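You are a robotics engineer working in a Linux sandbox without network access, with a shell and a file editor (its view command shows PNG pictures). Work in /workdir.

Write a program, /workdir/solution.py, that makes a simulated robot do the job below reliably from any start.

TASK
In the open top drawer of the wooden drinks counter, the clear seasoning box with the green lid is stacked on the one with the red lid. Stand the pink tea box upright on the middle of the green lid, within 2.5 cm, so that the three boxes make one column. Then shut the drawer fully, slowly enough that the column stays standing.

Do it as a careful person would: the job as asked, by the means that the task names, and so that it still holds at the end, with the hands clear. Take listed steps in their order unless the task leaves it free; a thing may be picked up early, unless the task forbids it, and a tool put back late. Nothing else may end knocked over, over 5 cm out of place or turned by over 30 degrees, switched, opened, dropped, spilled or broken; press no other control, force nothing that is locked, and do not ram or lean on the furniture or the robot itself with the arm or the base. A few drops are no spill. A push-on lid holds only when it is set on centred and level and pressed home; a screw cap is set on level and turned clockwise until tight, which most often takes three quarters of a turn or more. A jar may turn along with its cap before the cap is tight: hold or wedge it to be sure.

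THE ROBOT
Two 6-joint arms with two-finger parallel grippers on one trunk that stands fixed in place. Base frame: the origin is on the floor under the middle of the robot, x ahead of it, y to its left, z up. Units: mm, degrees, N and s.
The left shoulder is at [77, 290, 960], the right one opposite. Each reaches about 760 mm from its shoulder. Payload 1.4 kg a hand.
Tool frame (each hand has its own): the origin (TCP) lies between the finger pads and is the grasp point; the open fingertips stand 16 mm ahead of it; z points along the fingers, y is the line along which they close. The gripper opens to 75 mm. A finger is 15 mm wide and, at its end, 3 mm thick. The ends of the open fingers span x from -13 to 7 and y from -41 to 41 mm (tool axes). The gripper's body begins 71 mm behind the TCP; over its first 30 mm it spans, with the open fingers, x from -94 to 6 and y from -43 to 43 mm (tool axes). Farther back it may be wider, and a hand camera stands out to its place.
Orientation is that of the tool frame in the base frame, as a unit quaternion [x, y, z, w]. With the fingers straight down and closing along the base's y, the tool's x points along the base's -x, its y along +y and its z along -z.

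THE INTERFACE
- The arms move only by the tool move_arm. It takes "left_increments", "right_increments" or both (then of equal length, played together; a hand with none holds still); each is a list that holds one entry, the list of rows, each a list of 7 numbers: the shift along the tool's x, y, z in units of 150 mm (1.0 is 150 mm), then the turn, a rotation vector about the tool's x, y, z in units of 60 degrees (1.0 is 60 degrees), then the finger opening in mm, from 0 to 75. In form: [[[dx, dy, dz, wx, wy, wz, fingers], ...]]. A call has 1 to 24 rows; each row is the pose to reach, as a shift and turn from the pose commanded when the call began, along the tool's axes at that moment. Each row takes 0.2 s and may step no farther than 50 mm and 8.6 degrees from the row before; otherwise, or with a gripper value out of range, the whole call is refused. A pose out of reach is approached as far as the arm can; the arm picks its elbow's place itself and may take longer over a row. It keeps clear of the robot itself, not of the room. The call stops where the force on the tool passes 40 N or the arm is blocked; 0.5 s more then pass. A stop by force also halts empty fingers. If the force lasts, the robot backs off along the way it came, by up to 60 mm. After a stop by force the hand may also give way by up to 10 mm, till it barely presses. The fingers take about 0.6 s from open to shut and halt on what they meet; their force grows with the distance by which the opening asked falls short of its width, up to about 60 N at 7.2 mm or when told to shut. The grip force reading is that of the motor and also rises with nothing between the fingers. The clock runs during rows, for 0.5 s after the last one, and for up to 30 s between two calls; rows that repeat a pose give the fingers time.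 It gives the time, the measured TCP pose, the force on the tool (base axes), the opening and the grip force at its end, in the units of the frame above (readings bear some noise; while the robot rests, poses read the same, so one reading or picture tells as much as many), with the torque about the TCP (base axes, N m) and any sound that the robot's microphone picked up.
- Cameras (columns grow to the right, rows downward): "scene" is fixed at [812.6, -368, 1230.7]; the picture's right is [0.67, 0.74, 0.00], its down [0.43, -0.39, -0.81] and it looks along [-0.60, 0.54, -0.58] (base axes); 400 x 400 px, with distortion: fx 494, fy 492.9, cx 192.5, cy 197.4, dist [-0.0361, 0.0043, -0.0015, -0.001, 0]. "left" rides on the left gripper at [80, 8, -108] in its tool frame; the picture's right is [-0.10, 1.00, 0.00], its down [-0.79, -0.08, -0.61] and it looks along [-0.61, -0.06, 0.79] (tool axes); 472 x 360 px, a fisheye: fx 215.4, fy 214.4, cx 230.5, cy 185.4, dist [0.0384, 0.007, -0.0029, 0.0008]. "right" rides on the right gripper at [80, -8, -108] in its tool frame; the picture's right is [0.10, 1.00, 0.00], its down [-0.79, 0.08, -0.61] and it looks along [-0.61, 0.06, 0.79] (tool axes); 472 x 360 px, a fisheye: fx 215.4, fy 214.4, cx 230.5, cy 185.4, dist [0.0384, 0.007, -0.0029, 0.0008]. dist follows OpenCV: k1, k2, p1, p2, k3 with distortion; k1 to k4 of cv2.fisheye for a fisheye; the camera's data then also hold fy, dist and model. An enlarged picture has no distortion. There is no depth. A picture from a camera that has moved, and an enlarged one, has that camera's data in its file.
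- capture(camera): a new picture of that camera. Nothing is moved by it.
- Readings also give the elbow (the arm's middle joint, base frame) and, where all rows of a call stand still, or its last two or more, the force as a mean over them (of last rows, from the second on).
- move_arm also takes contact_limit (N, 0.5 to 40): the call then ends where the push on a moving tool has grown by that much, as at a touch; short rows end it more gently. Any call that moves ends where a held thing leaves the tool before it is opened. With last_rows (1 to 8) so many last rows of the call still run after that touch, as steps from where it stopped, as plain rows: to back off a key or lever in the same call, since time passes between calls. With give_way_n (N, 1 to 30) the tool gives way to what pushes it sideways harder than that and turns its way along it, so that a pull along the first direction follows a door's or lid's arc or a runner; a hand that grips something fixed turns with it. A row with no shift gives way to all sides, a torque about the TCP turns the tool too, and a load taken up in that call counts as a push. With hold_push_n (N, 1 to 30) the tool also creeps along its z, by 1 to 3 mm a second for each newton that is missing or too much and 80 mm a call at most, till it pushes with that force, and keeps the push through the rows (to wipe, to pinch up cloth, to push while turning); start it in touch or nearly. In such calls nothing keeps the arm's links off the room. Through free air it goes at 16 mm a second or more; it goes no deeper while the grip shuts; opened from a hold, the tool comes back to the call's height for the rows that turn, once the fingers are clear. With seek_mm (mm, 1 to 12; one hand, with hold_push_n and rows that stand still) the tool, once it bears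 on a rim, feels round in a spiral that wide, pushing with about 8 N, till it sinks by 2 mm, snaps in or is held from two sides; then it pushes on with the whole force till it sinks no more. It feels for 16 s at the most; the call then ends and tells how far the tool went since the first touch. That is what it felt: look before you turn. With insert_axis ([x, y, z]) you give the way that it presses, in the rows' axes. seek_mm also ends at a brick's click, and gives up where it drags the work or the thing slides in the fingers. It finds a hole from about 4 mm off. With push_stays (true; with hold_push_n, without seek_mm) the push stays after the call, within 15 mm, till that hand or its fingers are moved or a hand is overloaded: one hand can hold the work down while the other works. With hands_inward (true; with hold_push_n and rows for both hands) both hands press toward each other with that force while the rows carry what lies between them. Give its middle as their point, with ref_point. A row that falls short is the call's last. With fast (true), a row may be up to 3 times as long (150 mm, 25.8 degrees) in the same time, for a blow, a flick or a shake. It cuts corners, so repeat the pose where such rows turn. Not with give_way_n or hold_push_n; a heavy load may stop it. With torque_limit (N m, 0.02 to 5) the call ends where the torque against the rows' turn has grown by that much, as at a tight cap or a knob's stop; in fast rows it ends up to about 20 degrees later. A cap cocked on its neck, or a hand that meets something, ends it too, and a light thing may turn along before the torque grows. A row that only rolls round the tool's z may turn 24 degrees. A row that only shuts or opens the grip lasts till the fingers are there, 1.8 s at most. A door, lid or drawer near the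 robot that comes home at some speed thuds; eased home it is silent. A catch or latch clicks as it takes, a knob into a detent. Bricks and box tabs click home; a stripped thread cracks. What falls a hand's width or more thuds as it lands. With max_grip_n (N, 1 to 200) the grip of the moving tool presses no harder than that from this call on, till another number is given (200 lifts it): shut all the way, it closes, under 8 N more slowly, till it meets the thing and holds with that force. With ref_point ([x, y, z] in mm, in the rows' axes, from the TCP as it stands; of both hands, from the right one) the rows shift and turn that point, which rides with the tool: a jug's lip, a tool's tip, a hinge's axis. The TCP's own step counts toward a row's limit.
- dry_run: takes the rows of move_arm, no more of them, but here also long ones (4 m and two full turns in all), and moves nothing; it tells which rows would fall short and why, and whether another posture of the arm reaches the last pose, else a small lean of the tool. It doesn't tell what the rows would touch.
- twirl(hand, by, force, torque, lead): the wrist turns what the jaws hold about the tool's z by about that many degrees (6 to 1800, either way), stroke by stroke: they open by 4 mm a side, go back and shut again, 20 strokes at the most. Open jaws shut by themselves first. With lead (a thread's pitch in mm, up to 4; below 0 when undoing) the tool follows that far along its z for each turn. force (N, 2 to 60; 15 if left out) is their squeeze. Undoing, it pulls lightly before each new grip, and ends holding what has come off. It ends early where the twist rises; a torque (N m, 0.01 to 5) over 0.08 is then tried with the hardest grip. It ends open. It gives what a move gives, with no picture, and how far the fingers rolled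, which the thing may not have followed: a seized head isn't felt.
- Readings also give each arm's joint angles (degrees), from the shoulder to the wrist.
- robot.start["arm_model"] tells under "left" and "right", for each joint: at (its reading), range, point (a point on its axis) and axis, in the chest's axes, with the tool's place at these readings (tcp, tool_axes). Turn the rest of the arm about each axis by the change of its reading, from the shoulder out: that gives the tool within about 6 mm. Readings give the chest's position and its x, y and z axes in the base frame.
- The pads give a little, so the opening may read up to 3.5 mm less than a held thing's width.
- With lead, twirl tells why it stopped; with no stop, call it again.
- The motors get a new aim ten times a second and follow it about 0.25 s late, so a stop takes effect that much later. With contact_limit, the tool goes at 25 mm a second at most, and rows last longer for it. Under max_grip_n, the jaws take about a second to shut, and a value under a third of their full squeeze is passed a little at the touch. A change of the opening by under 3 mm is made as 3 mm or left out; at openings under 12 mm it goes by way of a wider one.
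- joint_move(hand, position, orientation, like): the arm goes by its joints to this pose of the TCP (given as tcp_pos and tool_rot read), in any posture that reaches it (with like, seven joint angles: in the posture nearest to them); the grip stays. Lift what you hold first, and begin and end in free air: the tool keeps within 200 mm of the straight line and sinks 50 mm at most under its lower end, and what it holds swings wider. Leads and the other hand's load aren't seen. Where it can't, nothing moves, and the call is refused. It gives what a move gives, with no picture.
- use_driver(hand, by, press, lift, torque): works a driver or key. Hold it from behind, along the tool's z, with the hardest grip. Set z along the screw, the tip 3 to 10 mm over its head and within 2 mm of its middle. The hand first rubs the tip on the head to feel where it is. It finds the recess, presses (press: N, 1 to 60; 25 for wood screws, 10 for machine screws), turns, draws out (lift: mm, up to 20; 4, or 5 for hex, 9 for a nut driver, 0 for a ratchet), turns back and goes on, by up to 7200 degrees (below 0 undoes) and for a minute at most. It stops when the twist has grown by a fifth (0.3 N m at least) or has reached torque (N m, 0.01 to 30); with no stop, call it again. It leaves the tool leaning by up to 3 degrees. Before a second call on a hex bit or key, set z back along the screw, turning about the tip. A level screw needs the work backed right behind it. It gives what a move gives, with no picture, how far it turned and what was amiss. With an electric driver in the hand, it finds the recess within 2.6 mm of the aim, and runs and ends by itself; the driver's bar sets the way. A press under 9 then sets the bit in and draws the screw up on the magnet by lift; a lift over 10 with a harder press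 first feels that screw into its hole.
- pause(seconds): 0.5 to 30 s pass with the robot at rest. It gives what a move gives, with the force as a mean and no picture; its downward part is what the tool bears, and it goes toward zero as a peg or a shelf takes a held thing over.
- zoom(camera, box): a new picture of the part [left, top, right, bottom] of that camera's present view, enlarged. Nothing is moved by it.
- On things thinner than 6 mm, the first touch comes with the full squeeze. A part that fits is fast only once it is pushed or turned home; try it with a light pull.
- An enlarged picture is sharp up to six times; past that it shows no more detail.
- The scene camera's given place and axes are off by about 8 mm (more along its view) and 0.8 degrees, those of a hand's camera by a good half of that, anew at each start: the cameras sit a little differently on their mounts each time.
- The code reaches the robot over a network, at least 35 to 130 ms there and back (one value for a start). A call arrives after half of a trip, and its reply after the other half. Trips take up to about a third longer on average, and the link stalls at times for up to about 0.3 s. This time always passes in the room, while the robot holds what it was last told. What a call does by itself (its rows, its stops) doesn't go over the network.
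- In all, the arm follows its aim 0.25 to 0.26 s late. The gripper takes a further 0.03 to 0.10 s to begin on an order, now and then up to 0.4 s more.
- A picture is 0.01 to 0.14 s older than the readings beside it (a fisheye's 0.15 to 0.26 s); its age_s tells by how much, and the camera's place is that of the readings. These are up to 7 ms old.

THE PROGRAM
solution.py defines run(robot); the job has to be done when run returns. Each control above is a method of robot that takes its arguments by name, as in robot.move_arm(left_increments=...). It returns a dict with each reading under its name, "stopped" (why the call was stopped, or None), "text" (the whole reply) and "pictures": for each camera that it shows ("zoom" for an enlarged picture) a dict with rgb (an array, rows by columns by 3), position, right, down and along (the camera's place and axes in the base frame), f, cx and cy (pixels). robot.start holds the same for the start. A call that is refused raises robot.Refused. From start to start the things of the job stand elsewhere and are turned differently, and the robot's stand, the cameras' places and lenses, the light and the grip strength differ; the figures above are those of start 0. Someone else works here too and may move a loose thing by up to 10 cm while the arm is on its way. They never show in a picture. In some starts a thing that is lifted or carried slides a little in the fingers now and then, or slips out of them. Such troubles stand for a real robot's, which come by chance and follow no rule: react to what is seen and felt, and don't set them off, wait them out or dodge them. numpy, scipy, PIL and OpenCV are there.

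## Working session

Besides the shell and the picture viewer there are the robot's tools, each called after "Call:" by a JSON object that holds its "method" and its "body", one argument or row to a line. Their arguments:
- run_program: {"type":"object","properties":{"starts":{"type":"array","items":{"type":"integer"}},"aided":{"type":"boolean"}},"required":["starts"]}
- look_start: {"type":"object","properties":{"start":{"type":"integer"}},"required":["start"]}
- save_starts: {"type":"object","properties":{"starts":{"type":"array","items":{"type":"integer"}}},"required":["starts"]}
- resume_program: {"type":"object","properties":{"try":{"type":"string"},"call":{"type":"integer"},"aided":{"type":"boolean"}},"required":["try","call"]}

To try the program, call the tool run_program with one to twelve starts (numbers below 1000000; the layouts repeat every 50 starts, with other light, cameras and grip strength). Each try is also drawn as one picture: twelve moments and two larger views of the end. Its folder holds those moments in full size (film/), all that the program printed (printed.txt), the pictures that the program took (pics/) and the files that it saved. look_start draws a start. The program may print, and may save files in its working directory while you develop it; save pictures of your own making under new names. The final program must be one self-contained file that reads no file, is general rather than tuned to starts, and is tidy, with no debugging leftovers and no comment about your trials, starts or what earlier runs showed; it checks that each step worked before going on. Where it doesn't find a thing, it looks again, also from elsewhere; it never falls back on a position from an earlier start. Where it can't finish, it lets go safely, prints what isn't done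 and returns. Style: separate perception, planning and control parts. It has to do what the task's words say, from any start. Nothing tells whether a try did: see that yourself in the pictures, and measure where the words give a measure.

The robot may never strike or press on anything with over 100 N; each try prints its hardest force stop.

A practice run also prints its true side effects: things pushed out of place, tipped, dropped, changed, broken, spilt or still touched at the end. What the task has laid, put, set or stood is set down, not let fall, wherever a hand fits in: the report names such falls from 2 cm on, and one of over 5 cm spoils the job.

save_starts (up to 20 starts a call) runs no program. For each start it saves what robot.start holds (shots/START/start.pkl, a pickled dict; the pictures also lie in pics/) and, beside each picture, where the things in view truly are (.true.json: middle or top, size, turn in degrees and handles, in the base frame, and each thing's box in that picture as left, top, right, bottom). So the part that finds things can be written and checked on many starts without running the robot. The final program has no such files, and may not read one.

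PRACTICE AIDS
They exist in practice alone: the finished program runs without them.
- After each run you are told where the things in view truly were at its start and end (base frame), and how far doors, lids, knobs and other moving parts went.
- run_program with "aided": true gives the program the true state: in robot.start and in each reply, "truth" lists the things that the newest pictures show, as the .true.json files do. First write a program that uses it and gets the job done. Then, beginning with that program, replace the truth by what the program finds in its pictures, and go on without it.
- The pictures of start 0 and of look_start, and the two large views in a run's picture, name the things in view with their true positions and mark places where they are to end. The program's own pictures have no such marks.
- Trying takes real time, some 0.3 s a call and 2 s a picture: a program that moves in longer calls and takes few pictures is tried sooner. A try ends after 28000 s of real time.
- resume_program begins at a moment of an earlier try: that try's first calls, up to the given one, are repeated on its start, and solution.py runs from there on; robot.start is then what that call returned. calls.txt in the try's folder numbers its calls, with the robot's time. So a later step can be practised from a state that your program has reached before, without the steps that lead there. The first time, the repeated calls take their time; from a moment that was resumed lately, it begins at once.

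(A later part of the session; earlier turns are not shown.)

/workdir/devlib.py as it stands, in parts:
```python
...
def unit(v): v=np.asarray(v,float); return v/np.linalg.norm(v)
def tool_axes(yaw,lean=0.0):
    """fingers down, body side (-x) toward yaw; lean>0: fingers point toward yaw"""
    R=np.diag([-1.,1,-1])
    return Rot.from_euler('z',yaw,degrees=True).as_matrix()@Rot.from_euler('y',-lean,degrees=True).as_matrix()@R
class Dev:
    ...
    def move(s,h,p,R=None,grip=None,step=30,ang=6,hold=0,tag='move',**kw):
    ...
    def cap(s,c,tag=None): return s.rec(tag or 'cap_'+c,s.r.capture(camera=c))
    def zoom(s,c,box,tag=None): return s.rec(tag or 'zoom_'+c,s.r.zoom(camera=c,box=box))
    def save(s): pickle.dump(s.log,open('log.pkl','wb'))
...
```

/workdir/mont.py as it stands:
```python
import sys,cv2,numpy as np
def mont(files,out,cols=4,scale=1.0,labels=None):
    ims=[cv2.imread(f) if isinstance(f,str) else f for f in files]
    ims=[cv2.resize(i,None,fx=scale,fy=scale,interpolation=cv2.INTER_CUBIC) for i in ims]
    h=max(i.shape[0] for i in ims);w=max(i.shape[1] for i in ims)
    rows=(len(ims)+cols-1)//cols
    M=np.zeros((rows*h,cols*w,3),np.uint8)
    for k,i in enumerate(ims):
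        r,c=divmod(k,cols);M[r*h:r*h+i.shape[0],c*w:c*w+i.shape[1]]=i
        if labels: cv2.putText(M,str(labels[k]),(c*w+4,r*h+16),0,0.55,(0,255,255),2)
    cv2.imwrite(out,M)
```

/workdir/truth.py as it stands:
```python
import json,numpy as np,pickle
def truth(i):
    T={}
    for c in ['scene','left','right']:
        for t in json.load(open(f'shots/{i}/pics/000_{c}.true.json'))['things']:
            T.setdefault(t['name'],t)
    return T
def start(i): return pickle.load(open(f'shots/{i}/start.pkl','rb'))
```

View /workdir/runs/003_start0/film.png

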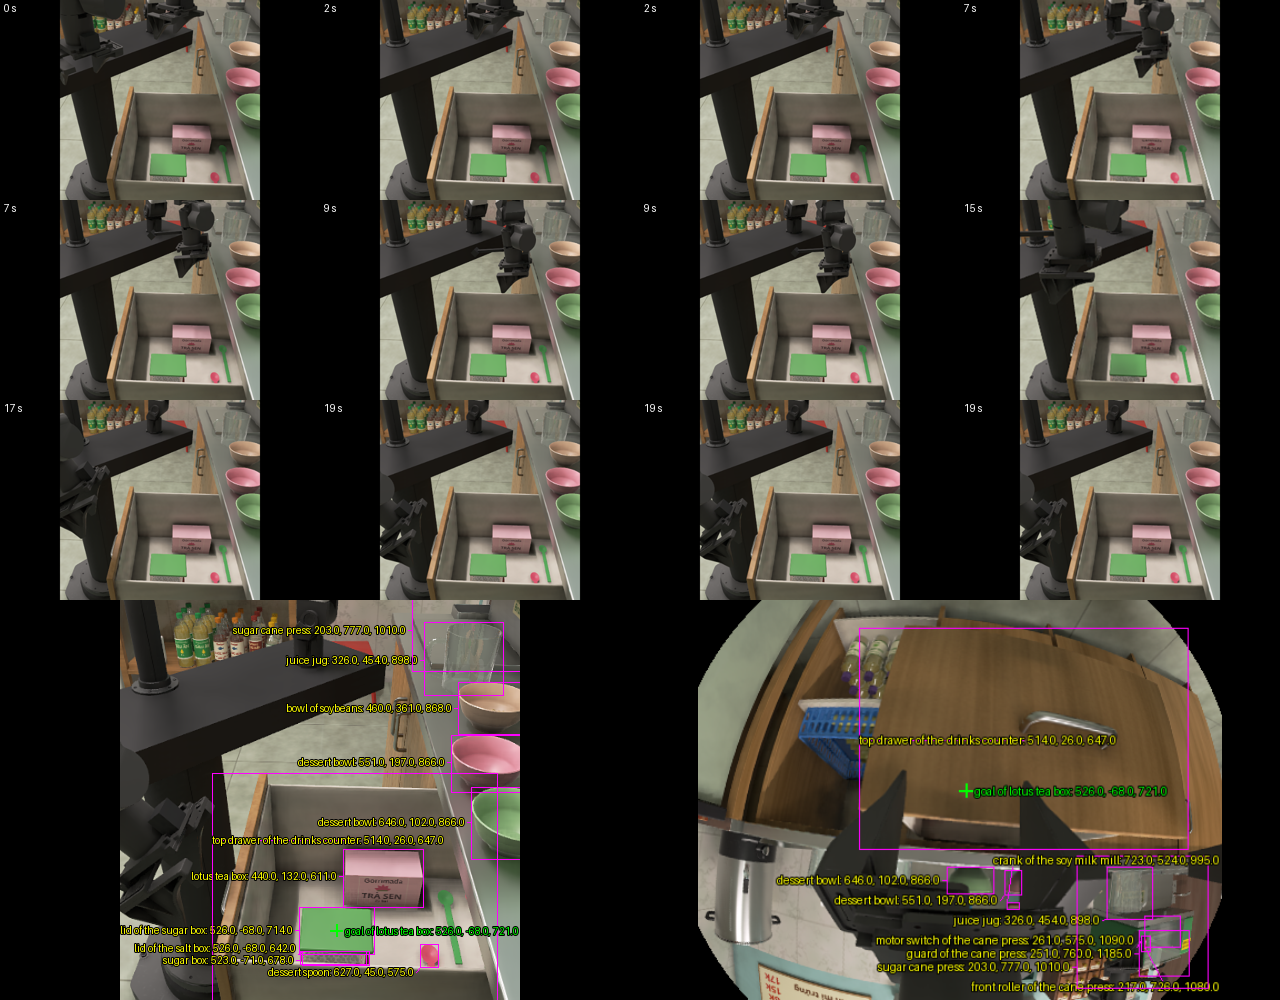

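```bash
cd /workdir; python3 -c "
import pickle
L=pickle.load(open('runs/003_start0/log.pkl','rb'))
for t,r in L:
    if t=='move':
        print([l for l in r['text'].split('\n') if not any(l.startswith(k) for k in ['chest','left_ft','right_ft','left_f','right_f','left_g','right_g','left_w','right_w','right_el','left_el'])])
        print()
"
```

```text
['t: 1.8', 'left_tcp_pos: [307.2, 132.7, 969.6]', 'left_tool_rot: [0.002, 1.0, 0.003, 0.002]', 'left_joint angles: [30.1, 13.9, 0.0, 91.3, 74.8, 90.4, 30.0]', 'right_tcp_pos: [303.3, -330.2, 998.9]', 'right_tool_rot: [0.002, 1.0, 0.001, 0.0]', 'right_joint angles: [-6.1, 3.7, 0.0, 96.4, 79.8, 89.9, -5.9]', "right joints allow a turn about the tool's z of: [130.0, -120.0]"]

['t: 3.6', 'left_tcp_pos: [413.9, 56.9, 965.3]', 'left_tool_rot: [-0.271, 0.962, -0.003, 0.005]', 'left_joint angles: [29.4, 42.8, 0.0, 48.9, 87.6, 90.2, 60.9]', 'left hand out of reach, approached as far as the arm can: row 6 (row 6: joint 4 at its end (1 is at the shoulder); short by 8.0 mm and 2.0 degrees)', 'right_tcp_pos: [303.3, -330.4, 998.9]', 'right_tool_rot: [0.002, 1.0, 0.001, 0.0]', 'right_joint angles: [-6.1, 3.7, 0.0, 96.4, 79.8, 89.9, -5.9]', "left joints allow a turn about the tool's z of: [0.0, -50.0]"]

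['t: 4.4', 'left_tcp_pos: [422.6, 47.6, 953.9]', 'left_tool_rot: [-0.276, 0.961, -0.002, 0.003]', 'left_joint angles: [29.9, 46.9, 0.0, 44.6, 88.1, 90.1, 61.8]', 'left hand out of reach, approached as far as the arm can: row 1 (row 1: joint 4 at its end (1 is at the shoulder); short by 10.0 mm and 0.0 degrees)', 'right_tcp_pos: [303.2, -330.4, 998.9]', 'right_tool_rot: [0.002, 1.0, 0.001, 0.0]', 'right_joint angles: [-6.1, 3.7, 0.0, 96.4, 79.8, 89.9, -5.9]', "left joints allow a turn about the tool's z of: [0.0, -50.0]"]

['t: 6.2', 'left_tcp_pos: [338.3, 180.4, 906.9]', 'left_tool_rot: [-0.276, 0.961, 0.002, 0.002]', 'left_joint angles: [17.1, 14.6, 0.0, 104.8, 60.5, 90.3, 49.1]', 'right_tcp_pos: [303.2, -330.5, 998.9]', 'right_tool_rot: [0.002, 1.0, 0.001, 0.0]', 'right_joint angles: [-6.1, 3.7, 0.0, 96.5, 79.8, 89.9, -5.9]', "left joints allow a turn about the tool's z of: [180.0, -70.0]"]

['t: 7.4', 'left_tcp_pos: [339.8, 181.5, 834.0]', 'left_tool_rot: [-0.274, 0.958, 0.016, 0.089]', 'left_joint angles: [20.6, 14.9, 0.0, 121.6, 36.4, 97.5, 52.0]', 'right_tcp_pos: [303.1, -330.5, 998.9]', 'right_tool_rot: [0.002, 1.0, 0.001, 0.0]', 'right_joint angles: [-6.1, 3.7, 0.0, 96.5, 79.9, 89.9, -5.9]', "left joints allow a turn about the tool's z of: [180.0, -60.0]"]

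['t: 8.6', 'left_tcp_pos: [344.6, 193.4, 771.7]', 'left_tool_rot: [-0.275, 0.957, 0.018, 0.09]', 'left_joint angles: [18.3, 24.2, 0.0, 126.4, 21.9, 97.5, 49.9]', 'right_tcp_pos: [303.1, -330.5, 998.9]', 'right_tool_rot: [0.002, 1.0, 0.001, 0.0]', 'right_joint angles: [-6.1, 3.7, 0.0, 96.5, 79.9, 89.9, -5.9]', "left joints allow a turn about the tool's z of: [180.0, -60.0]"]

['t: 10.7', 'left_tcp_pos: [337.8, 181.8, 945.4]', 'left_tool_rot: [-0.277, 0.961, 0.005, 0.001]', 'left_joint angles: [17.0, 13.0, 0.0, 97.9, 69.3, 90.5, 49.2]', 'right_tcp_pos: [303.0, -330.5, 998.8]', 'right_tool_rot: [0.002, 1.0, 0.001, 0.0]', 'right_joint angles: [-6.1, 3.7, 0.0, 96.5, 79.9, 89.9, -5.9]', "left joints allow a turn about the tool's z of: [180.0, -70.0]"]

['t: 13.3', 'left_tcp_pos: [287.3, 428.2, 1033.9]', 'left_tool_rot: [0.069, 0.998, 0.002, 0.007]', 'left_joint angles: [-24.3, 5.8, 0.0, 85.9, 87.4, 89.8, -32.2]', 'left hand out of reach, approached as far as the arm can: row 10 (row 10: joint 4 at its end (1 is at the shoulder); short by 6.0 mm and 1.0 degrees)', 'right_tcp_pos: [303.0, -330.5, 998.8]', 'right_tool_rot: [0.002, 1.0, 0.001, -0.001]', 'right_joint angles: [-6.1, 3.7, 0.0, 96.5, 79.9, 89.9, -5.9]', "left joints allow a turn about the tool's z of: [80.0, -160.0]"]

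['t: 15.5', 'left_tcp_pos: [287.1, 428.4, 1034.0]', 'left_tool_rot: [0.069, 0.998, 0.002, 0.006]', 'left_joint angles: [-24.4, 5.8, 0.0, 85.9, 87.4, 89.9, -32.2]', 'right_tcp_pos: [401.8, -171.8, 942.1]', 'right_tool_rot: [-0.377, 0.926, 0.0, 0.001]', 'right_joint angles: [23.0, 30.2, 0.0, 74.8, 74.9, 90.0, -21.3]', "right joints allow a turn about the tool's z of: [140.0, -100.0]"]

['t: 17.1', 'left_tcp_pos: [287.2, 428.4, 1034.1]', 'left_tool_rot: [0.069, 0.998, 0.002, 0.006]', 'left_joint angles: [-24.4, 5.8, 0.0, 85.9, 87.4, 89.9, -32.3]', 'right_tcp_pos: [410.5, -218.8, 877.9]', 'right_tool_rot: [-0.368, 0.895, 0.099, 0.234]', 'right_joint angles: [8.9, 10.0, 0.0, 119.2, 26.4, 73.0, -32.1]', "right joints allow a turn about the tool's z of: [160.0, -80.0]"]

['t: 18.5', 'left_tcp_pos: [287.2, 428.5, 1034.1]', 'left_tool_rot: [0.069, 0.998, 0.002, 0.007]', 'left_joint angles: [-24.4, 5.9, 0.0, 85.9, 87.4, 89.9, -32.3]', 'right_tcp_pos: [412.6, -218.3, 783.7]', 'right_tool_rot: [-0.361, 0.868, 0.127, 0.317]', 'right_joint angles: [5.9, 21.0, 0.0, 137.2, -11.4, 66.3, -32.2]', "right joints allow a turn about the tool's z of: [160.0, -80.0]"]
```

```bash
cd /workdir; python3 -c "
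from mont import mont
d='runs/003_start0/pics/'
mont([d+x+'.png' for x in ['003_zoom','005_left','006_zoom','016_left','017_scene','018_zoom','024_right','026_right','030_scene']],'v/a.png',3,1.3)
"
```

```text
(no output)
```

View /workdir/v/a.png

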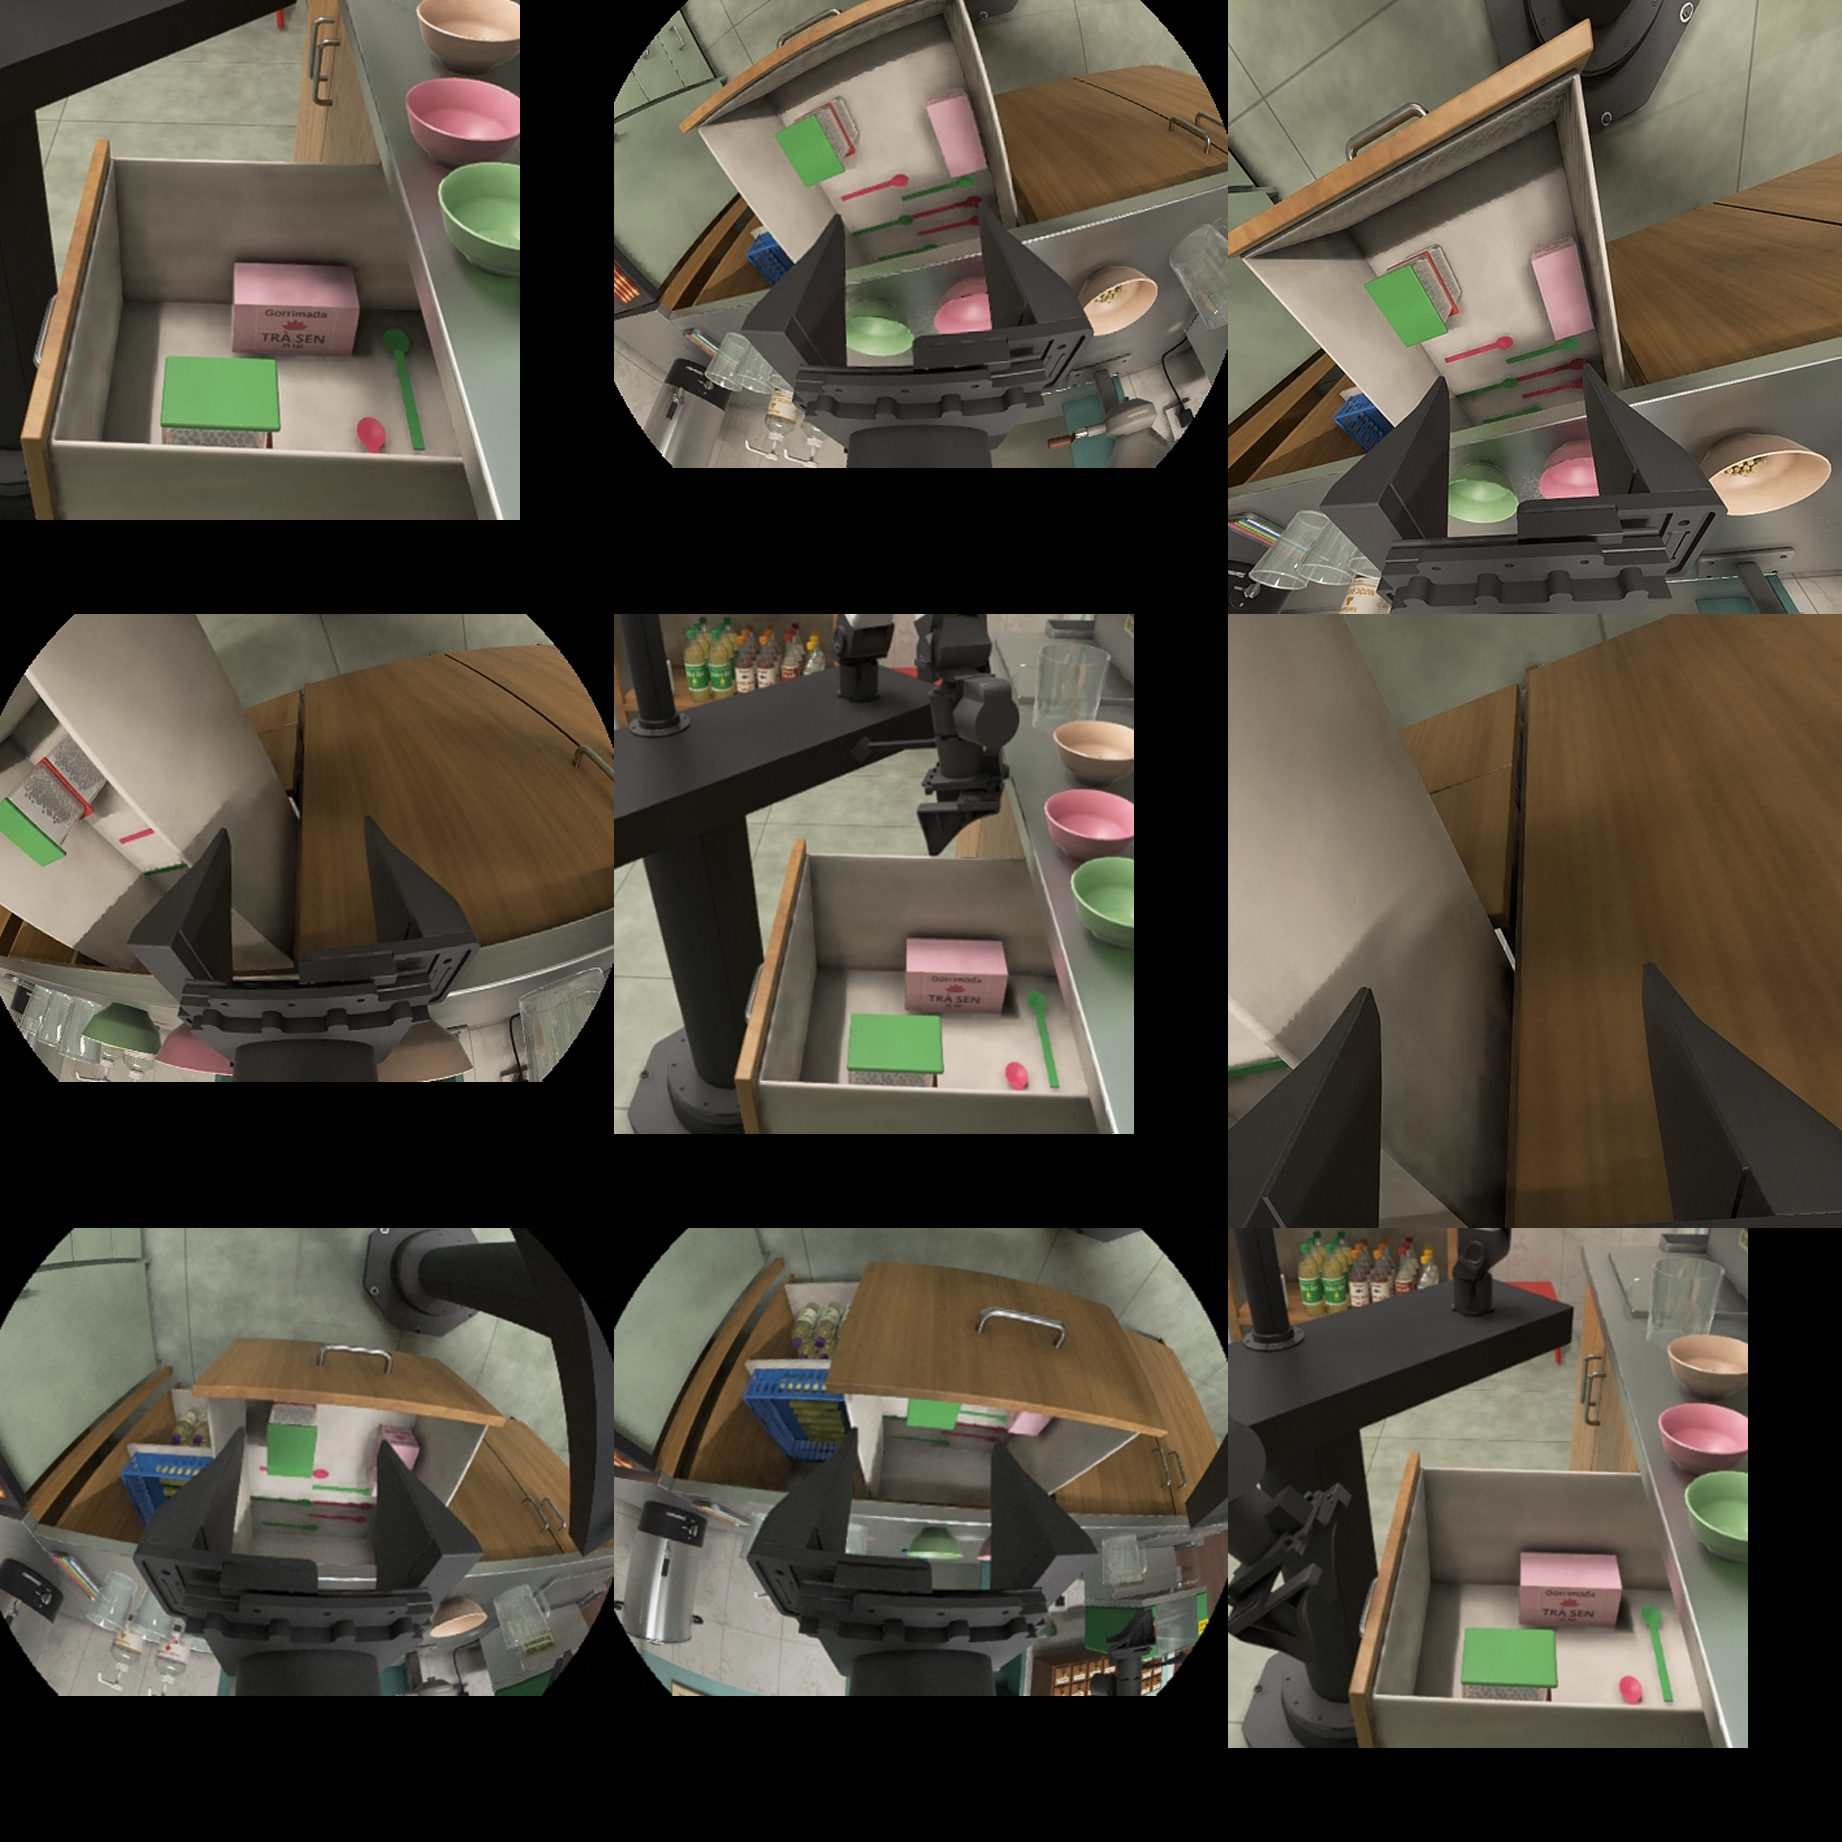

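```bash
cd /workdir; cat > cam.py <<'E'
import numpy as np, cv2
from scipy.spatial.transform import Rotation as Rot
class Cam:
    def __init__(s,p):
        s.rgb=p['rgb'];s.pos=np.array(p['position'],float)
        R=np.array([p['right'],p['down'],p['along']],float).T
        U,_,V=np.linalg.svd(R);s.R=U@V
        s.f=np.array([p['f'],p.get('fy',p['f'])]);s.c=np.array([p['cx'],p['cy']]);s.model=p.get('model');s.k=np.array(p.get('dist',[0]*5),float)
    def proj_cam(s,Q):
        if s.model=='fisheye':
            r=np.hypot(Q[...,0],Q[...,1])+1e-9;t=np.arctan2(r,Q[...,2]);t2=t*t;k=s.k
            xy=Q[...,:2]*(t*(1+t2*(k[0]+t2*(k[1]+t2*(k[2]+t2*k[3]))))/r)[...,None]
        else:
            x=Q[...,0]/Q[...,2];y=Q[...,1]/Q[...,2];r2=x*x+y*y;k=s.k;g=1+r2*(k[0]+r2*(k[1]+r2*k[4]))
            xy=np.stack([x*g+2*k[2]*x*y+k[3]*(r2+2*x*x),y*g+k[2]*(r2+2*y*y)+2*k[3]*x*y],-1)
        return xy*s.f+s.c
    def proj(s,P): return s.proj_cam((np.asarray(P,float)-s.pos)@s.R)
    def rays(s,px):
        xy=(np.asarray(px,float).reshape(-1,2)-s.c)/s.f;k=s.k
        if s.model=='fisheye':
            d=np.linalg.norm(xy,axis=1)+1e-9;t=d.copy()
            for _ in range(8):t2=t*t;t=d/(1+t2*(k[0]+t2*(k[1]+t2*(k[2]+t2*k[3]))))
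            Q=np.c_[xy*(np.sin(t)/d)[:,None],np.cos(t)]
        else:
            Q=np.c_[xy,np.ones(len(xy))]
            for _ in range(5):Q[:,:2]+=xy-(s.proj_cam(Q)-s.c)/s.f
        return Q@s.R.T
    def at_z(s,px,z):
        d=s.rays(px);return s.pos+d*((z-s.pos[2])/d[:,2])[:,None]
E
cat > b1.py <<'E'
from cam import *;from truth import *
import pickle
from scipy.optimize import least_squares
def frame(i):
    d=truth(i)['top drawer of the drinks counter'];u=-np.array(d['axis']);u/=np.linalg.norm(u);v=np.array([-u[1],u[0],0]);H=np.array([*d['handles'][0][:2],0])
    return H,np.array([u,v,[0,0,1]]).T
L=pickle.load(open('runs/003_start0/log.pkl','rb'))
pics=[(t,r['pictures']) for t,r in L if r.get('pictures')]
print([(t,list(p)) for t,p in pics])
z3=Cam(pics[2][1]['zoom']);z6=Cam(pics[4][1]['zoom'])
s8=Cam(start(8)['pictures']['scene']);s9=Cam(start(9)['pictures']['scene'])
# params
names=['u0','u1','w','z1','z0','wb','zb','uc','ui','lu0','lu1','lw','lz']
x0=np.array([30,48,195,805,560,178,780,310,60,115,203,38,718.])
def pts(x):
    u0,u1,w,z1,z0,wb,zb,uc,ui,a,b,lw,lz=x
    return dict(FLo=[u0,w,z1],FLi=[u1,w,z1],FRo=[u0,-w,z1],FRi=[u1,-w,z1],BR=[u0,-w,z0],BL=[u0,w,z0],WL=[u1,wb,zb],WR=[u1,-wb,zb],
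      L0=[a,-75+lw,lz],L1=[b,-75+lw,lz],L2=[b,-75-lw,lz],L3=[a,-75-lw,lz],FL=[ui,wb-10,574])
def tea(i,su,sv,z):
    H,R=frame(i);c=(np.array(truth(i)['lotus tea box']['centre'])-H)@R;return [c[0]+65*su,c[1]+32.5*sv,z]
obs=[(z3,0,1.3,(0,0),dict(FLo=(96,141),FLi=(109,140),FRo=(22,437),FRi=(40,439),WL=(112,158),WR=(53,446),L0=(165,356),L1=(278,359),L2=(279,427),L3=(160,423),FL=(125,300)),[((-1,1,649),(234,263)),((1,1,649),(353,266)),((1,-1,649),(358,309)),((-1,-1,649),(232,305))]),
 (s8,8,2,(944,800),dict(FLo=(1276,1102),FLi=(1290,1100),FRo=(1333,1432),FRi=(1350,1429),BR=(1330,1522),WL=(1294,1116),WR=(1354,1425),L0=(1398,1307),L1=(1494,1296),L2=(1513,1359),L3=(1410,1372)),[((-1,1,649),(1380,1205)),((1,1,649),(1487,1193)),((1,-1,649),(1502,1229)),((-1,-1,649),(1387,1243))]),
 (s9,9,2,(0,800),dict(FLo=(327,1191),FRo=(634,1459),FRi=(648,1447),BR=(590,1598),BL=(339,1345),WR=(642,1438),L0=(556,1338),L1=(625,1292),L2=(686,1340),L3=(616,1388)),[((-1,1,649),(457,1238)),((1,1,649),(537,1191)),((1,-1,649),(577,1216)),((-1,-1,649),(496,1268))]),
 (z6,0,1.3,(1228,0),dict(FLo=(1588,19),FLi=(1592,48),WL=(1580,73),L0=(1409,264),L1=(1447,330),L2=(1406,348),L3=(1365,283),FL=(1558,124)),[((-1,1,649),(1574,244)),((-1,-1,649),(1532,259)),((1,-1,649),(1556,339))])]
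def res(p):
    P=pts(p[:13]);r=[(p[:13]-x0)/50]
    for k,(c,i,sc,off,o,t) in enumerate(obs):
        H,R=frame(i);d=p[13+6*k:19+6*k];Rc=Rot.from_rotvec(d[3:],degrees=True).as_matrix()@c.R
        X=np.array([P[n] for n in o]+[tea(i,*a) for a,_ in t]);px=(np.array(list(o.values())+[b for _,b in t])-off+.5)/sc-.5
        r.append((c.proj_cam((X@R.T+H-c.pos-d[:3])@Rc)-px).ravel());r.append(d/([5,5,5,.5,.5,.5] if k<3 else [10,10,10,3,3,3]))
    return np.concatenate(r)
s=least_squares(res,np.r_[x0,np.zeros(24)],loss='soft_l1')
print(dict(zip(names,s.x.round(1))));print(s.x[13:].reshape(-1,6).round(1));print(np.abs(s.fun).max(),s.fun.std())
for k,px in [(0,[(352,30),(387,166),(440,350),(490,490)]),(1,[(1542,1058),(1610,1200),(1740,1440)])]:
    c,i,sc,off,o,t=obs[k];H,R=frame(i);d=s.x[13+6*k:19+6*k];c.R=Rot.from_rotvec(d[3:],degrees=True).as_matrix()@c.R;c.pos=c.pos+d[:3]
    print(((c.at_z((np.array(px)-off)/sc,840)-H)@R).round())
E
python3 b1.py
```

```text
[('start', ['scene', 'right', 'left']), ('cap_scene', ['scene']), ('zoom_scene', ['zoom']), ('cap_left', ['left']), ('zoom_left', ['zoom']), ('cap_left', ['left']), ('cap_left', ['left']), ('cap_left', ['left']), ('cap_scene', ['scene']), ('cap_left', ['left']), ('cap_scene', ['scene']), ('zoom_left', ['zoom']), ('cap_left', ['left']), ('cap_right', ['right']), ('cap_right', ['right']), ('cap_scene', ['scene']), ('cap_right', ['right']), ('cap_scene', ['scene'])]
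{'u0': np.float64(27.7), 'u1': np.float64(42.7), 'w': np.float64(182.2), 'z1': np.float64(789.7), 'z0': np.float64(565.5), 'wb': np.float64(175.7), 'zb': np.float64(773.3), 'uc': np.float64(310.0), 'ui': np.float64(50.0), 'lu0': np.float64(113.4), 'lu1': np.float64(207.1), 'lw': np.float64(34.4), 'lz': np.float64(716.7)}
[[ 10.2  -9.5   2.4   0.3   0.2  -0.1]
 [  0.1   9.2  -6.5  -0.2  -0.6   0.3]
 [ -1.5  -3.2   5.9   0.2   1.    0.1]
 [-12.4   4.1   0.5  -1.4  -3.1  -0.9]]
7.247674123674756 1.3213268745318065
[[ 305.  355.  840.]
 [ 301.   76.  840.]
 [ 302. -137.  840.]
 [ 307. -239.  840.]]
[[ 298.  152.  840.]
 [ 294.  -37.  840.]
 [ 301. -256.  840.]]
```

```bash
cd /workdir; cat > kin.py <<'E'
import numpy as np
from scipy.spatial.transform import Rotation as Rot
def rot(axis,deg):
    a=np.radians(deg);x,y,z=axis;K=np.array([[0,-z,y],[z,0,-x],[-y,x,0]])
    return np.eye(3)+np.sin(a)*K+(1-np.cos(a))*K@K
class Kin:
    def __init__(s,start,hand):
        m=start['arm_model'][hand];idx=[0,1,3,4,5,6];c=np.array(start['chest position'])
        s.at=np.array(m['at'])[idx];s.lim=np.array(m['range'])[idx];s.pt=np.array(m['point'])[idx]+c
        s.ax=np.array(m['axis'])[idx];s.ax/=np.linalg.norm(s.ax,axis=1)[:,None];s.tcp=np.array(m['tcp'])+c;s.R=np.array(m['tool_axes']).T
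    def fk(s,q):
        R=np.eye(3);t=np.zeros(3);P=[];A=[]
        for k in range(6):
            P.append(R@s.pt[k]+t);A.append(R@s.ax[k]);Rk=rot(s.ax[k],q[k]-s.at[k])
            t=t+R@(s.pt[k]-Rk@s.pt[k]);R=R@Rk
        return R@s.tcp+t,R@s.R,np.array(P),np.array(A)
E
python3 -c "
from kin import *;from truth import *
import pickle
np.set_printoptions(suppress=True,precision=3)
L=pickle.load(open('runs/003_start0/log.pkl','rb'))
for h in ['left','right']:
  K=Kin(L[0][1],h)
  for t,r in L:
    if t=='move':
        p,R,P,A=K.fk(np.array(r[h+'_joint angles'])[[0,1,3,4,5,6]])
        print(h,(p-r[h+'_tcp_pos']).round(1),Rot.from_matrix(R@Rot.from_quat(r[h+'_tool_rot']).as_matrix().T).as_rotvec(degrees=True).round(1))
for i in [0,25,7]:
 for h in ['left','right']:
  K=Kin(start(i),h);p,R,P,A=K.fk([0,0,90,90,90,0]);print(h,p,R.ravel());print(np.c_[P,A])
"
```

```text
left [-0.3  0.2 -0.2] [0.  0.  0.1]
left [0.  0.3 0.4] [ 0.  -0.1  0. ]
left [-0.2 -0.3 -0.5] [ 0.  -0.  -0.1]
left [-0.1  0.2 -0. ] [-0. -0. -0.]
left [-0.4  0.  -0.3] [-0.   0.1 -0.1]
left [0.8 0.  0.1] [-0.  -0.1  0. ]
left [-0.1  0.1 -0.1] [-0. -0.  0.]
left [ 0.1 -0.3  0.5] [ 0.  -0.1  0. ]
left [-0.   0.2  0.4] [ 0.1 -0.2  0.1]
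left [-0.1  0.3  0.3] [ 0.1 -0.2  0. ]
left [-0.   0.2 -0.1] [0.1 0.  0. ]
right [0.3 0.  0.2] [-0.  -0.1  0. ]
right [0.3 0.2 0.2] [-0.  -0.1  0. ]
right [0.4 0.2 0.2] [-0.  -0.1  0. ]
right [ 0.   0.4 -0.2] [-0. -0.  0.]
right [-0.3  0.4 -0.1] [-0.   0.1  0. ]
right [-0.3  0.4 -0.1] [-0.   0.1  0. ]
right [-0.2  0.4  0. ] [-0.   0.1  0. ]
right [-0.2  0.4  0. ] [-0. -0.  0.]
right [-0.1 -0.4  0.2] [-0.  0.  0.]
right [-0.   0.4 -0.1] [0.1 0.  0. ]
right [ 0.1  0.5 -0. ] [0.1 0.  0.1]
left [ 280.959  300.124 1043.628] [-1. -0.  0. -0.  1.  0. -0.  0. -1.]
[[  60.     300.1    919.       0.       0.      -1.   ]
 [  80.032  300.052  959.9     -0.       1.       0.   ]
 [  79.975  300.08  1223.872   -0.       1.       0.   ]
 [ 324.975  300.108 1283.954   -0.       1.      -0.   ]
 [ 364.455  300.157 1209.933    1.       0.       0.   ]
 [ 324.991  300.129 1174.653   -0.      -0.       1.   ]]
right [ 281.033 -299.885 1043.63 ] [-1. -0.  0. -0.  1.  0. -0.  0. -1.]
[[  60.    -299.9    919.       0.       0.       1.   ]
 [  80.019 -299.897  959.9     -0.       1.       0.   ]
 [  80.034 -299.875 1223.912   -0.       1.       0.   ]
 [ 324.968 -299.844 1283.927   -0.       1.       0.   ]
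 [ 364.481 -299.862 1209.934   -1.      -0.      -0.   ]
 [ 325.053 -299.865 1174.626    0.       0.      -1.   ]]
left [ 280.963  300.082 1043.746] [-1.  0. -0. -0.  1. -0. -0. -0. -1.]
[[  60.     300.1    919.1      0.       0.      -1.   ]
 [  79.998  300.042  960.      -0.       1.       0.   ]
 [  79.988  300.073 1224.036   -0.       1.      -0.   ]
 [ 325.018  300.065 1284.022   -0.       1.       0.   ]
 [ 364.54   300.064 1209.956    1.       0.       0.   ]
 [ 324.982  300.06  1174.718    0.       0.       1.   ]]
right [ 281.058 -299.938 1043.753] [-1.  0. -0.  0.  1. -0.  0. -0. -1.]
[[  60.    -299.9    919.1      0.       0.       1.   ]
 [  79.986 -299.878  960.       0.       1.       0.   ]
 [  80.011 -299.922 1224.054    0.       1.       0.   ]
 [ 325.031 -299.878 1284.004    0.       1.       0.   ]
 [ 364.498 -299.867 1210.052   -1.       0.       0.   ]
 [ 325.02  -299.868 1174.702   -0.      -0.      -1.   ]]
left [ 280.997  299.939 1043.775] [-1.  0.  0.  0.  1.  0. -0. -0. -1.]
[[  60.     299.9    919.1      0.       0.      -1.   ]
 [  79.992  299.873  960.       0.       1.       0.   ]
 [  80.     299.936 1224.016    0.       1.      -0.   ]
 [ 325.023  299.897 1284.007    0.       1.      -0.   ]
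 [ 364.478  299.897 1210.034    1.      -0.       0.   ]
 [ 325.012  299.892 1174.706   -0.      -0.       1.   ]]
right [ 280.969 -300.078 1043.723] [-1. -0.  0. -0.  1.  0. -0.  0. -1.]
[[  60.    -300.1    919.1      0.       0.       1.   ]
 [  80.021 -300.047  960.       0.       1.       0.   ]
 [  80.047 -300.072 1224.026    0.       1.       0.   ]
 [ 325.006 -300.097 1283.946    0.       1.       0.   ]
 [ 364.568 -300.129 1209.966   -1.       0.       0.   ]
 [ 325.003 -300.133 1174.645    0.       0.      -1.   ]]
```

```bash
cd /workdir; cat >> devlib.py <<'E'
LIM=np.array([[-148,173],[-88,118],[2,175],[-88,88],[2,178],[-118,118.]])
def ik(hand,p,R):
    side=1 if hand=='left' else -1
    p=np.asarray(p,float);W=p-R@np.array([44,0,166.2])-[60,300*side,960]
    phi=np.arctan2(W[...,1],W[...,0]);c,s=np.cos(phi),np.sin(phi)
    rad=lambda a:(c*a[...,0]+s*a[...,1],-s*a[...,0]+c*a[...,1],a[...,2])
    zx,zy,zz=rad(R[...,:,2]);pitch=np.arctan2(-zx,-zz);a=np.arcsin(np.clip(zy,-1,1))
    xx,xy,xz=rad(-R[...,:,0]);yx,yy,yz=rad(R[...,:,1])
    b=np.arctan2(-(yx*np.cos(pitch)-yz*np.sin(pitch)),xx*np.cos(pitch)-xz*np.sin(pitch))
    r=np.hypot(W[...,0],W[...,1])+74*np.sin(pitch)-20;h=W[...,2]+74*np.cos(pitch);D=np.hypot(r,h)
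    q2=np.degrees(np.arctan2(r,h)-np.arccos(np.clip((264**2+D*D-252.24**2)/(2*264*D),-1,1)))
    q3=180-np.degrees(np.arccos(np.clip((264**2+252.24**2-D*D)/(2*264*252.24),-1,1)))+13.76
    q=np.stack([-side*np.degrees(phi),q2,q3,np.degrees(pitch)+180-q2-q3,90+side*np.degrees(a),side*np.degrees(b)],-1)
    margin=np.minimum(np.minimum(q-LIM[:,0],LIM[:,1]-q).min(-1),(516.2-D)/2)
    return q,margin
E
python3 -c "
from devlib import *
import pickle
np.set_printoptions(suppress=True,precision=1)
L=pickle.load(open('runs/003_start0/log.pkl','rb'))
for h in ['left','right']:
  for t,r in L[::2]:
    if t=='move':
        print(h,ik(h,r[h+'_tcp_pos'],Rot.from_quat(r[h+'_tool_rot']).as_matrix()),r[h+'_joint angles'])
from truth import *
for i in range(30):
    T=truth(i);tb=T['lotus tea box'];d=T['top drawer of the drinks counter'];l=T['lid of the sugar box']
    u=-unit(d['axis']);yaw=np.degrees(np.arctan2(u[1],u[0]));H=np.array(d['handles'][0]);v=np.array([-u[1],u[0],0])
    o=[]
    for h in ['left','right']:
        def rng(p,yaw):
            ok=[le for le in range(-30,51,2) if ik(h,p,tool_axes(yaw,le))[1]>4]
            return (min(ok),max(ok)) if ok else None
        o.append((h,'grasp',rng([*tb['centre'][:2],628],yaw),'place',rng([*l['centre'][:2],800],yaw),rng([*l['centre'][:2],800],yaw-(45 if h=='left' else 20))))
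    print(i,int((tb['centre']-H)@u),int((tb['centre']-H)@v),*o)
"
cat devlib.py > solution.py; cat >> solution.py <<'E'
def run(robot):
    D=Dev(robot)
    try:
        c=robot.start['pictures']['scene']
        D.move('left',[250,330,980],tool_axes(0))
        P=c['position']+c['along']*560
        print(P)
        P=np.array([330,-130,900.])
        for yaw,lean,g in [(0,0,75),(90,0,75),(-80,0,75),(90,30,75),(0,0,0)]:
            R=tool_axes(yaw,lean);p=P+R@[44,0,0]
            print(ik('right',p,R))
            D.move('right',p,R,grip=g,hold=3);D.cap('scene')
            Q=(P+[0,0,100]-c['position']);px=np.array([Q@c['right'],Q@c['down']])/(Q@c['along'])*c['f']+[c['cx'],c['cy']]
            D.zoom('scene',[int(max(0,px[0]-130)),int(max(0,px[1]-130)),int(min(400,px[0]+130)),int(min(400,max(0,px[1]-130)+260))])
            D.cap('right')
        D.move('left',[330,200,900],tool_axes(-70,40))
        for yaw in (0,90):
            R=tool_axes(yaw,0);D.move('right',np.array([330,-170,900.])+R@[44,0,0],R,grip=75,hold=3);D.cap('left');D.zoom('left',[110,120,350,360])
    finally: D.save()
E
```

```text
left (array([29.4, 42.9, 48.9, 87.6, 90.2, 60.9]), np.float64(0.42785677746744)) [29.4, 42.8, 0.0, 48.9, 87.6, 90.2, 60.9]
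left (array([ 18.3,  24.2, 126.5,  21.9,  97.5,  49.9]), np.float64(48.50393189690665)) [18.3, 24.2, 0.0, 126.4, 21.9, 97.5, 49.9]
left (array([17. , 13.1, 97.9, 69.3, 90.5, 49.2]), np.float64(18.68999011134764)) [17.0, 13.0, 0.0, 97.9, 69.3, 90.5, 49.2]
left (array([-24.4,   5.9,  86. ,  87.3,  89.8, -32.3]), np.float64(0.6652626689961494)) [-24.3, 5.8, 0.0, 85.9, 87.4, 89.8, -32.2]
left (array([-24.4,   5.9,  85.9,  87.4,  89.8, -32.3]), np.float64(0.6168012650270214)) [-24.4, 5.9, 0.0, 85.9, 87.4, 89.9, -32.3]
right (array([-6.1,  3.7, 96.5, 79.8, 89.9, -5.9]), np.float64(8.188174417280152)) [-6.1, 3.7, 0.0, 96.4, 79.8, 89.9, -5.9]
right (array([-6.2,  3.7, 96.5, 79.8, 89.9, -5.9]), np.float64(8.190920287755688)) [-6.1, 3.7, 0.0, 96.5, 79.9, 89.9, -5.9]
right (array([-6.2,  3.7, 96.6, 79.8, 89.9, -5.9]), np.float64(8.215229442746306)) [-6.1, 3.7, 0.0, 96.5, 79.9, 89.9, -5.9]
right (array([-6.2,  3.8, 96.5, 79.9, 89.9, -5.9]), np.float64(8.114403992438199)) [-6.1, 3.7, 0.0, 96.5, 79.9, 89.9, -5.9]
right (array([  5.9,  21. , 137.2, -11.4,  66.4, -32.1]), np.float64(37.76606261143351)) [5.9, 21.0, 0.0, 137.2, -11.4, 66.3, -32.2]
0 239 127 ('left', 'grasp', (-30, 50), 'place', None, (34, 50)) ('right', 'grasp', (24, 50), 'place', (12, 50), (12, 50))
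1 185 71 ('left', 'grasp', (-30, 50), 'place', None, (20, 50)) ('right', 'grasp', (24, 50), 'place', (20, 50), (20, 50))
2 131 135 ('left', 'grasp', (-30, 50), 'place', None, (34, 50)) ('right', 'grasp', (0, 50), 'place', (12, 50), (12, 50))
3 113 120 ('left', 'grasp', (-30, 50), 'place', None, (34, 50)) ('right', 'grasp', (-6, 50), 'place', (12, 50), (12, 50))
4 253 111 ('left', 'grasp', (-28, 50), 'place', None, (20, 50)) ('right', 'grasp', (44, 50), 'place', (20, 50), (20, 50))
5 120 53 ('left', 'grasp', (-30, 50), 'place', None, (34, 50)) ('right', 'grasp', (-4, 50), 'place', (12, 50), (12, 50))
6 156 125 ('left', 'grasp', (-30, 50), 'place', None, (20, 50)) ('right', 'grasp', (18, 50), 'place', (20, 50), (20, 50))
7 197 103 ('left', 'grasp', (-30, 50), 'place', (-4, 50), (6, 50)) ('right', 'grasp', (30, 50), 'place', (18, 50), (18, 50))
8 201 106 ('left', 'grasp', (-30, 50), 'place', (-4, 50), (6, 50)) ('right', 'grasp', (30, 50), 'place', (18, 50), (18, 50))
9 246 132 ('left', 'grasp', (-30, 50), 'place', None, (34, 50)) ('right', 'grasp', (26, 50), 'place', (12, 50), (12, 50))
10 201 41 ('left', 'grasp', None, 'place', None, (50, 50)) ('right', 'grasp', (30, 50), 'place', (28, 50), (26, 50))
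11 205 110 ('left', 'grasp', (-8, 50), 'place', None, (50, 50)) ('right', 'grasp', (28, 50), 'place', (28, 50), (26, 50))
12 205 70 ('left', 'grasp', (-30, 50), 'place', None, (18, 50)) ('right', 'grasp', (16, 50), 'place', (8, 50), (8, 50))
13 223 73 ('left', 'grasp', (-24, 50), 'place', None, (20, 50)) ('right', 'grasp', (34, 50), 'place', (20, 50), (20, 50))
14 213 113 ('left', 'grasp', (-30, 50), 'place', None, (34, 50)) ('right', 'grasp', (18, 50), 'place', (12, 50), (12, 50))
15 231 70 ('left', 'grasp', (-30, 50), 'place', (-4, 50), (6, 50)) ('right', 'grasp', (38, 50), 'place', (18, 50), (18, 50))
16 230 110 ('left', 'grasp', (-30, 50), 'place', None, (34, 50)) ('right', 'grasp', (22, 50), 'place', (12, 50), (12, 50))
17 230 126 ('left', 'grasp', (26, 50), 'place', (46, 50), (36, 50)) ('right', 'grasp', None, 'place', (6, 50), (4, 50))
18 188 21 ('left', 'grasp', None, 'place', None, (50, 50)) ('right', 'grasp', (28, 50), 'place', (28, 50), (26, 50))
19 245 68 ('left', 'grasp', (-14, 50), 'place', None, (34, 50)) ('right', 'grasp', (26, 50), 'place', (12, 50), (12, 50))
20 188 79 ('left', 'grasp', (-30, 50), 'place', None, (20, 50)) ('right', 'grasp', (24, 50), 'place', (20, 50), (20, 50))
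21 123 38 ('left', 'grasp', (-26, 50), 'place', None, (34, 50)) ('right', 'grasp', (-2, 50), 'place', (12, 50), (12, 50))
22 202 4 ('left', 'grasp', (-18, 50), 'place', None, (18, 50)) ('right', 'grasp', (16, 50), 'place', (8, 50), (8, 50))
23 129 16 ('left', 'grasp', (-12, 50), 'place', None, (34, 50)) ('right', 'grasp', (0, 50), 'place', (12, 50), (12, 50))
24 167 95 ('left', 'grasp', (-30, 50), 'place', None, (34, 50)) ('right', 'grasp', (8, 50), 'place', (12, 50), (12, 50))
25 210 118 ('left', 'grasp', (6, 50), 'place', (22, 50), (20, 50)) ('right', 'grasp', None, 'place', (-2, 50), (-6, 50))
26 144 40 ('left', 'grasp', (-12, 50), 'place', None, (34, 50)) ('right', 'grasp', (14, 50), 'place', (24, 50), (22, 50))
27 135 27 ('left', 'grasp', (-8, 50), 'place', None, (34, 50)) ('right', 'grasp', (12, 50), 'place', (24, 50), (22, 50))
28 193 61 ('left', 'grasp', (-12, 50), 'place', None, (34, 50)) ('right', 'grasp', (26, 50), 'place', (24, 50), (22, 50))
29 222 86 ('left', 'grasp', (-26, 50), 'place', None, (34, 50)) ('right', 'grasp', (20, 50), 'place', (12, 50), (12, 50))
```

Call:
{"method": "run_program", "body": {
  "starts": [25],
  "aided": true
}}

```text
start 25: the program ran to its end; ended at 39 s after 30 calls; force stops 0; side effects: none; picture: runs/004_start25/film.png
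truly, at the start (base frame, mm): lotus tea box middle [525.0, 123.0, 611.0], turned -180.0 degrees; lid of the sugar box middle [474.0, -70.0, 714.0], turned to -0.0 degrees (shut 0.0, open 110.0); top drawer of the drinks counter middle [532.0, 5.0, 647.0], slid to 300.0 (shut 0.0, open 391.0); sugar box middle [470.0, -70.0, 678.0], turned 90.0 degrees; lid of the salt box middle [474.0, -70.0, 642.0], turned to -0.0 degrees (shut 0.0, open 110.0); takeaway cup middle [720.0, -200.0, 890.0], turned 90.0 degrees; salt box middle [470.0, -70.0, 606.0], turned 90.0 degrees; dessert bowl middle [720.0, -74.0, 866.0], turned 90.0 degrees; takeaway cup middle [720.0, -295.0, 890.0], turned 90.0 degrees; takeaway cup middle [720.0, -390.0, 890.0], turned 90.0 degrees; dessert bowl middle [720.0, 61.0, 866.0], turned 90.0 degrees; dessert spoon middle [625.0, -61.0, 575.0], turned 90.0 degrees
truly, at the end (base frame, mm): lotus tea box middle [525.0, 123.0, 611.0], turned -180.0 degrees; lid of the sugar box middle [474.0, -70.0, 714.0], turned to -0.0 degrees (shut 0.0, open 110.0); top drawer of the drinks counter middle [532.0, 5.0, 647.0], slid to 300.0 (shut 0.0, open 391.0); sugar box middle [470.0, -70.0, 678.0], turned 90.0 degrees; lid of the salt box middle [474.0, -70.0, 642.0], turned to -0.0 degrees (shut 0.0, open 110.0); salt box middle [470.0, -70.0, 606.0], turned 90.0 degrees; takeaway cup middle [720.0, -200.0, 890.0], turned 90.0 degrees; bowl of soybeans middle [730.0, 280.0, 868.0], turned 90.0 degrees; dessert bowl middle [720.0, -74.0, 866.0], turned 90.0 degrees; dessert bowl middle [720.0, 61.0, 866.0], turned 90.0 degrees; takeaway cup middle [720.0, -390.0, 890.0], turned 90.0 degrees; juice jug middle [701.0, 440.0, 898.0], turned 180.0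 degrees
truly, parts that move: lid of the sugar box turns from 0 (shut) to 110 (open) degrees: -0 at the start, -0 to -0 on the way, -0 at the end; top drawer of the drinks counter slides from 0 (shut) to 391 (open) mm: 300 at the start, 300 to 300 on the way, 300 at the end; lid of the salt box turns from 0 (shut) to 110 (open) degrees: -0 at the start, -0 to -0 on the way, -0 at the end
move left t 1.6 cmd [250. 330. 980.] err [ 1.4  1.4 -0.6] [ 0.   0.5 -0.1] F [3.7, 2.0, 1.1] gap 74.9 0.0 stop None pics []
[ 398.444 -408.1   1080.576]
(array([ 32.19573393,  12.89317366, 108.67526988,  58.43155646,
        90.        ,  32.19573393]), np.float64(29.568443540045138))
move right t 3.6 cmd [ 286. -130.  900.] err [-0.9  0.5 -1. ] [ 0.1  0.5 -0. ] F [2.1, 1.7, 0.5] gap 74.9 0.0 stop None pics []
(array([ 32.19573393,  12.89317366, 108.67526988,  58.43155646,
        90.        , -57.80426607]), np.float64(29.568443540045138))
move right t 8.0 cmd [ 330. -174.  900.] err [-0.5  1.4 -1.3] [-0.2  0.2 -0.2] F [2.6, 2.6, 0.5] gap 74.9 0.0 stop None pics []
(array([ 32.19573393,  12.89317366, 108.67526988,  58.43155646,
        90.        , 112.19573393]), np.float64(5.804266065286754))
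move right t 13.7 cmd [ 324.5 -110.8  900. ] err [ 0.   0.6 -1.5] [-0.2  0.5  0.5] F [3.1, 2.3, 0.0] gap 74.9 0.1 stop None pics []
move right t 16.5 cmd [322.4 -86.7 900. ] err [ 1.  -1.1 -1.7] [-0.3  0.2 -0. ] F [3.0, 1.3, -0.6] gap 74.9 0.1 stop None pics []
(array([ 17.84086737,   4.77886828, 123.90065234,  41.28945677,
        61.57841572, -69.61279399]), np.float64(46.71054323464324))
move right t 22.1 cmd [ 327.9 -145.6  884.1] err [ 0.6  0.1 -1.8] [-0.2  0.2 -0.2] F [2.1, 1.8, 0.9] gap 74.9 0.1 stop None pics []
move right t 24.9 cmd [ 330.  -168.1  878. ] err [-0.4  0.3  0.7] [-0.2 -0.3 -0.1] F [-1.0, 0.8, -0.1] gap 74.9 0.0 stop None pics []
(array([ 32.19573393,  12.89317366, 108.67526988,  58.43155646,
        90.        ,  32.19573393]), np.float64(29.568443540045138))
move right t 29.6 cmd [ 286. -130.  900.] err [-0.9 -0.4  0.3] [0.7 0.1 0.3] F [-2.2, -2.7, -0.4] gap 0.0 36.0 stop None pics []
move left t 33.3 cmd [330. 200. 900.] err [1.6 2.7 1.7] [ 0.2 -0.5  0.7] F [0.6, 1.5, 3.9] gap 74.9 0.0 stop None pics []
move right t 34.9 cmd [ 286. -170.  900.] err [-1.2  2.2 -1.1] [ 0.   0.6 -0.2] F [3.1, 1.9, 0.2] gap 74.9 0.0 stop None pics []
move right t 39.2 cmd [ 330. -214.  900.] err [ 1.2  1.  -0.7] [-0.2  0.3 -0.2] F [2.3, 1.8, 0.7] gap 74.9 0.0 stop None pics []
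```

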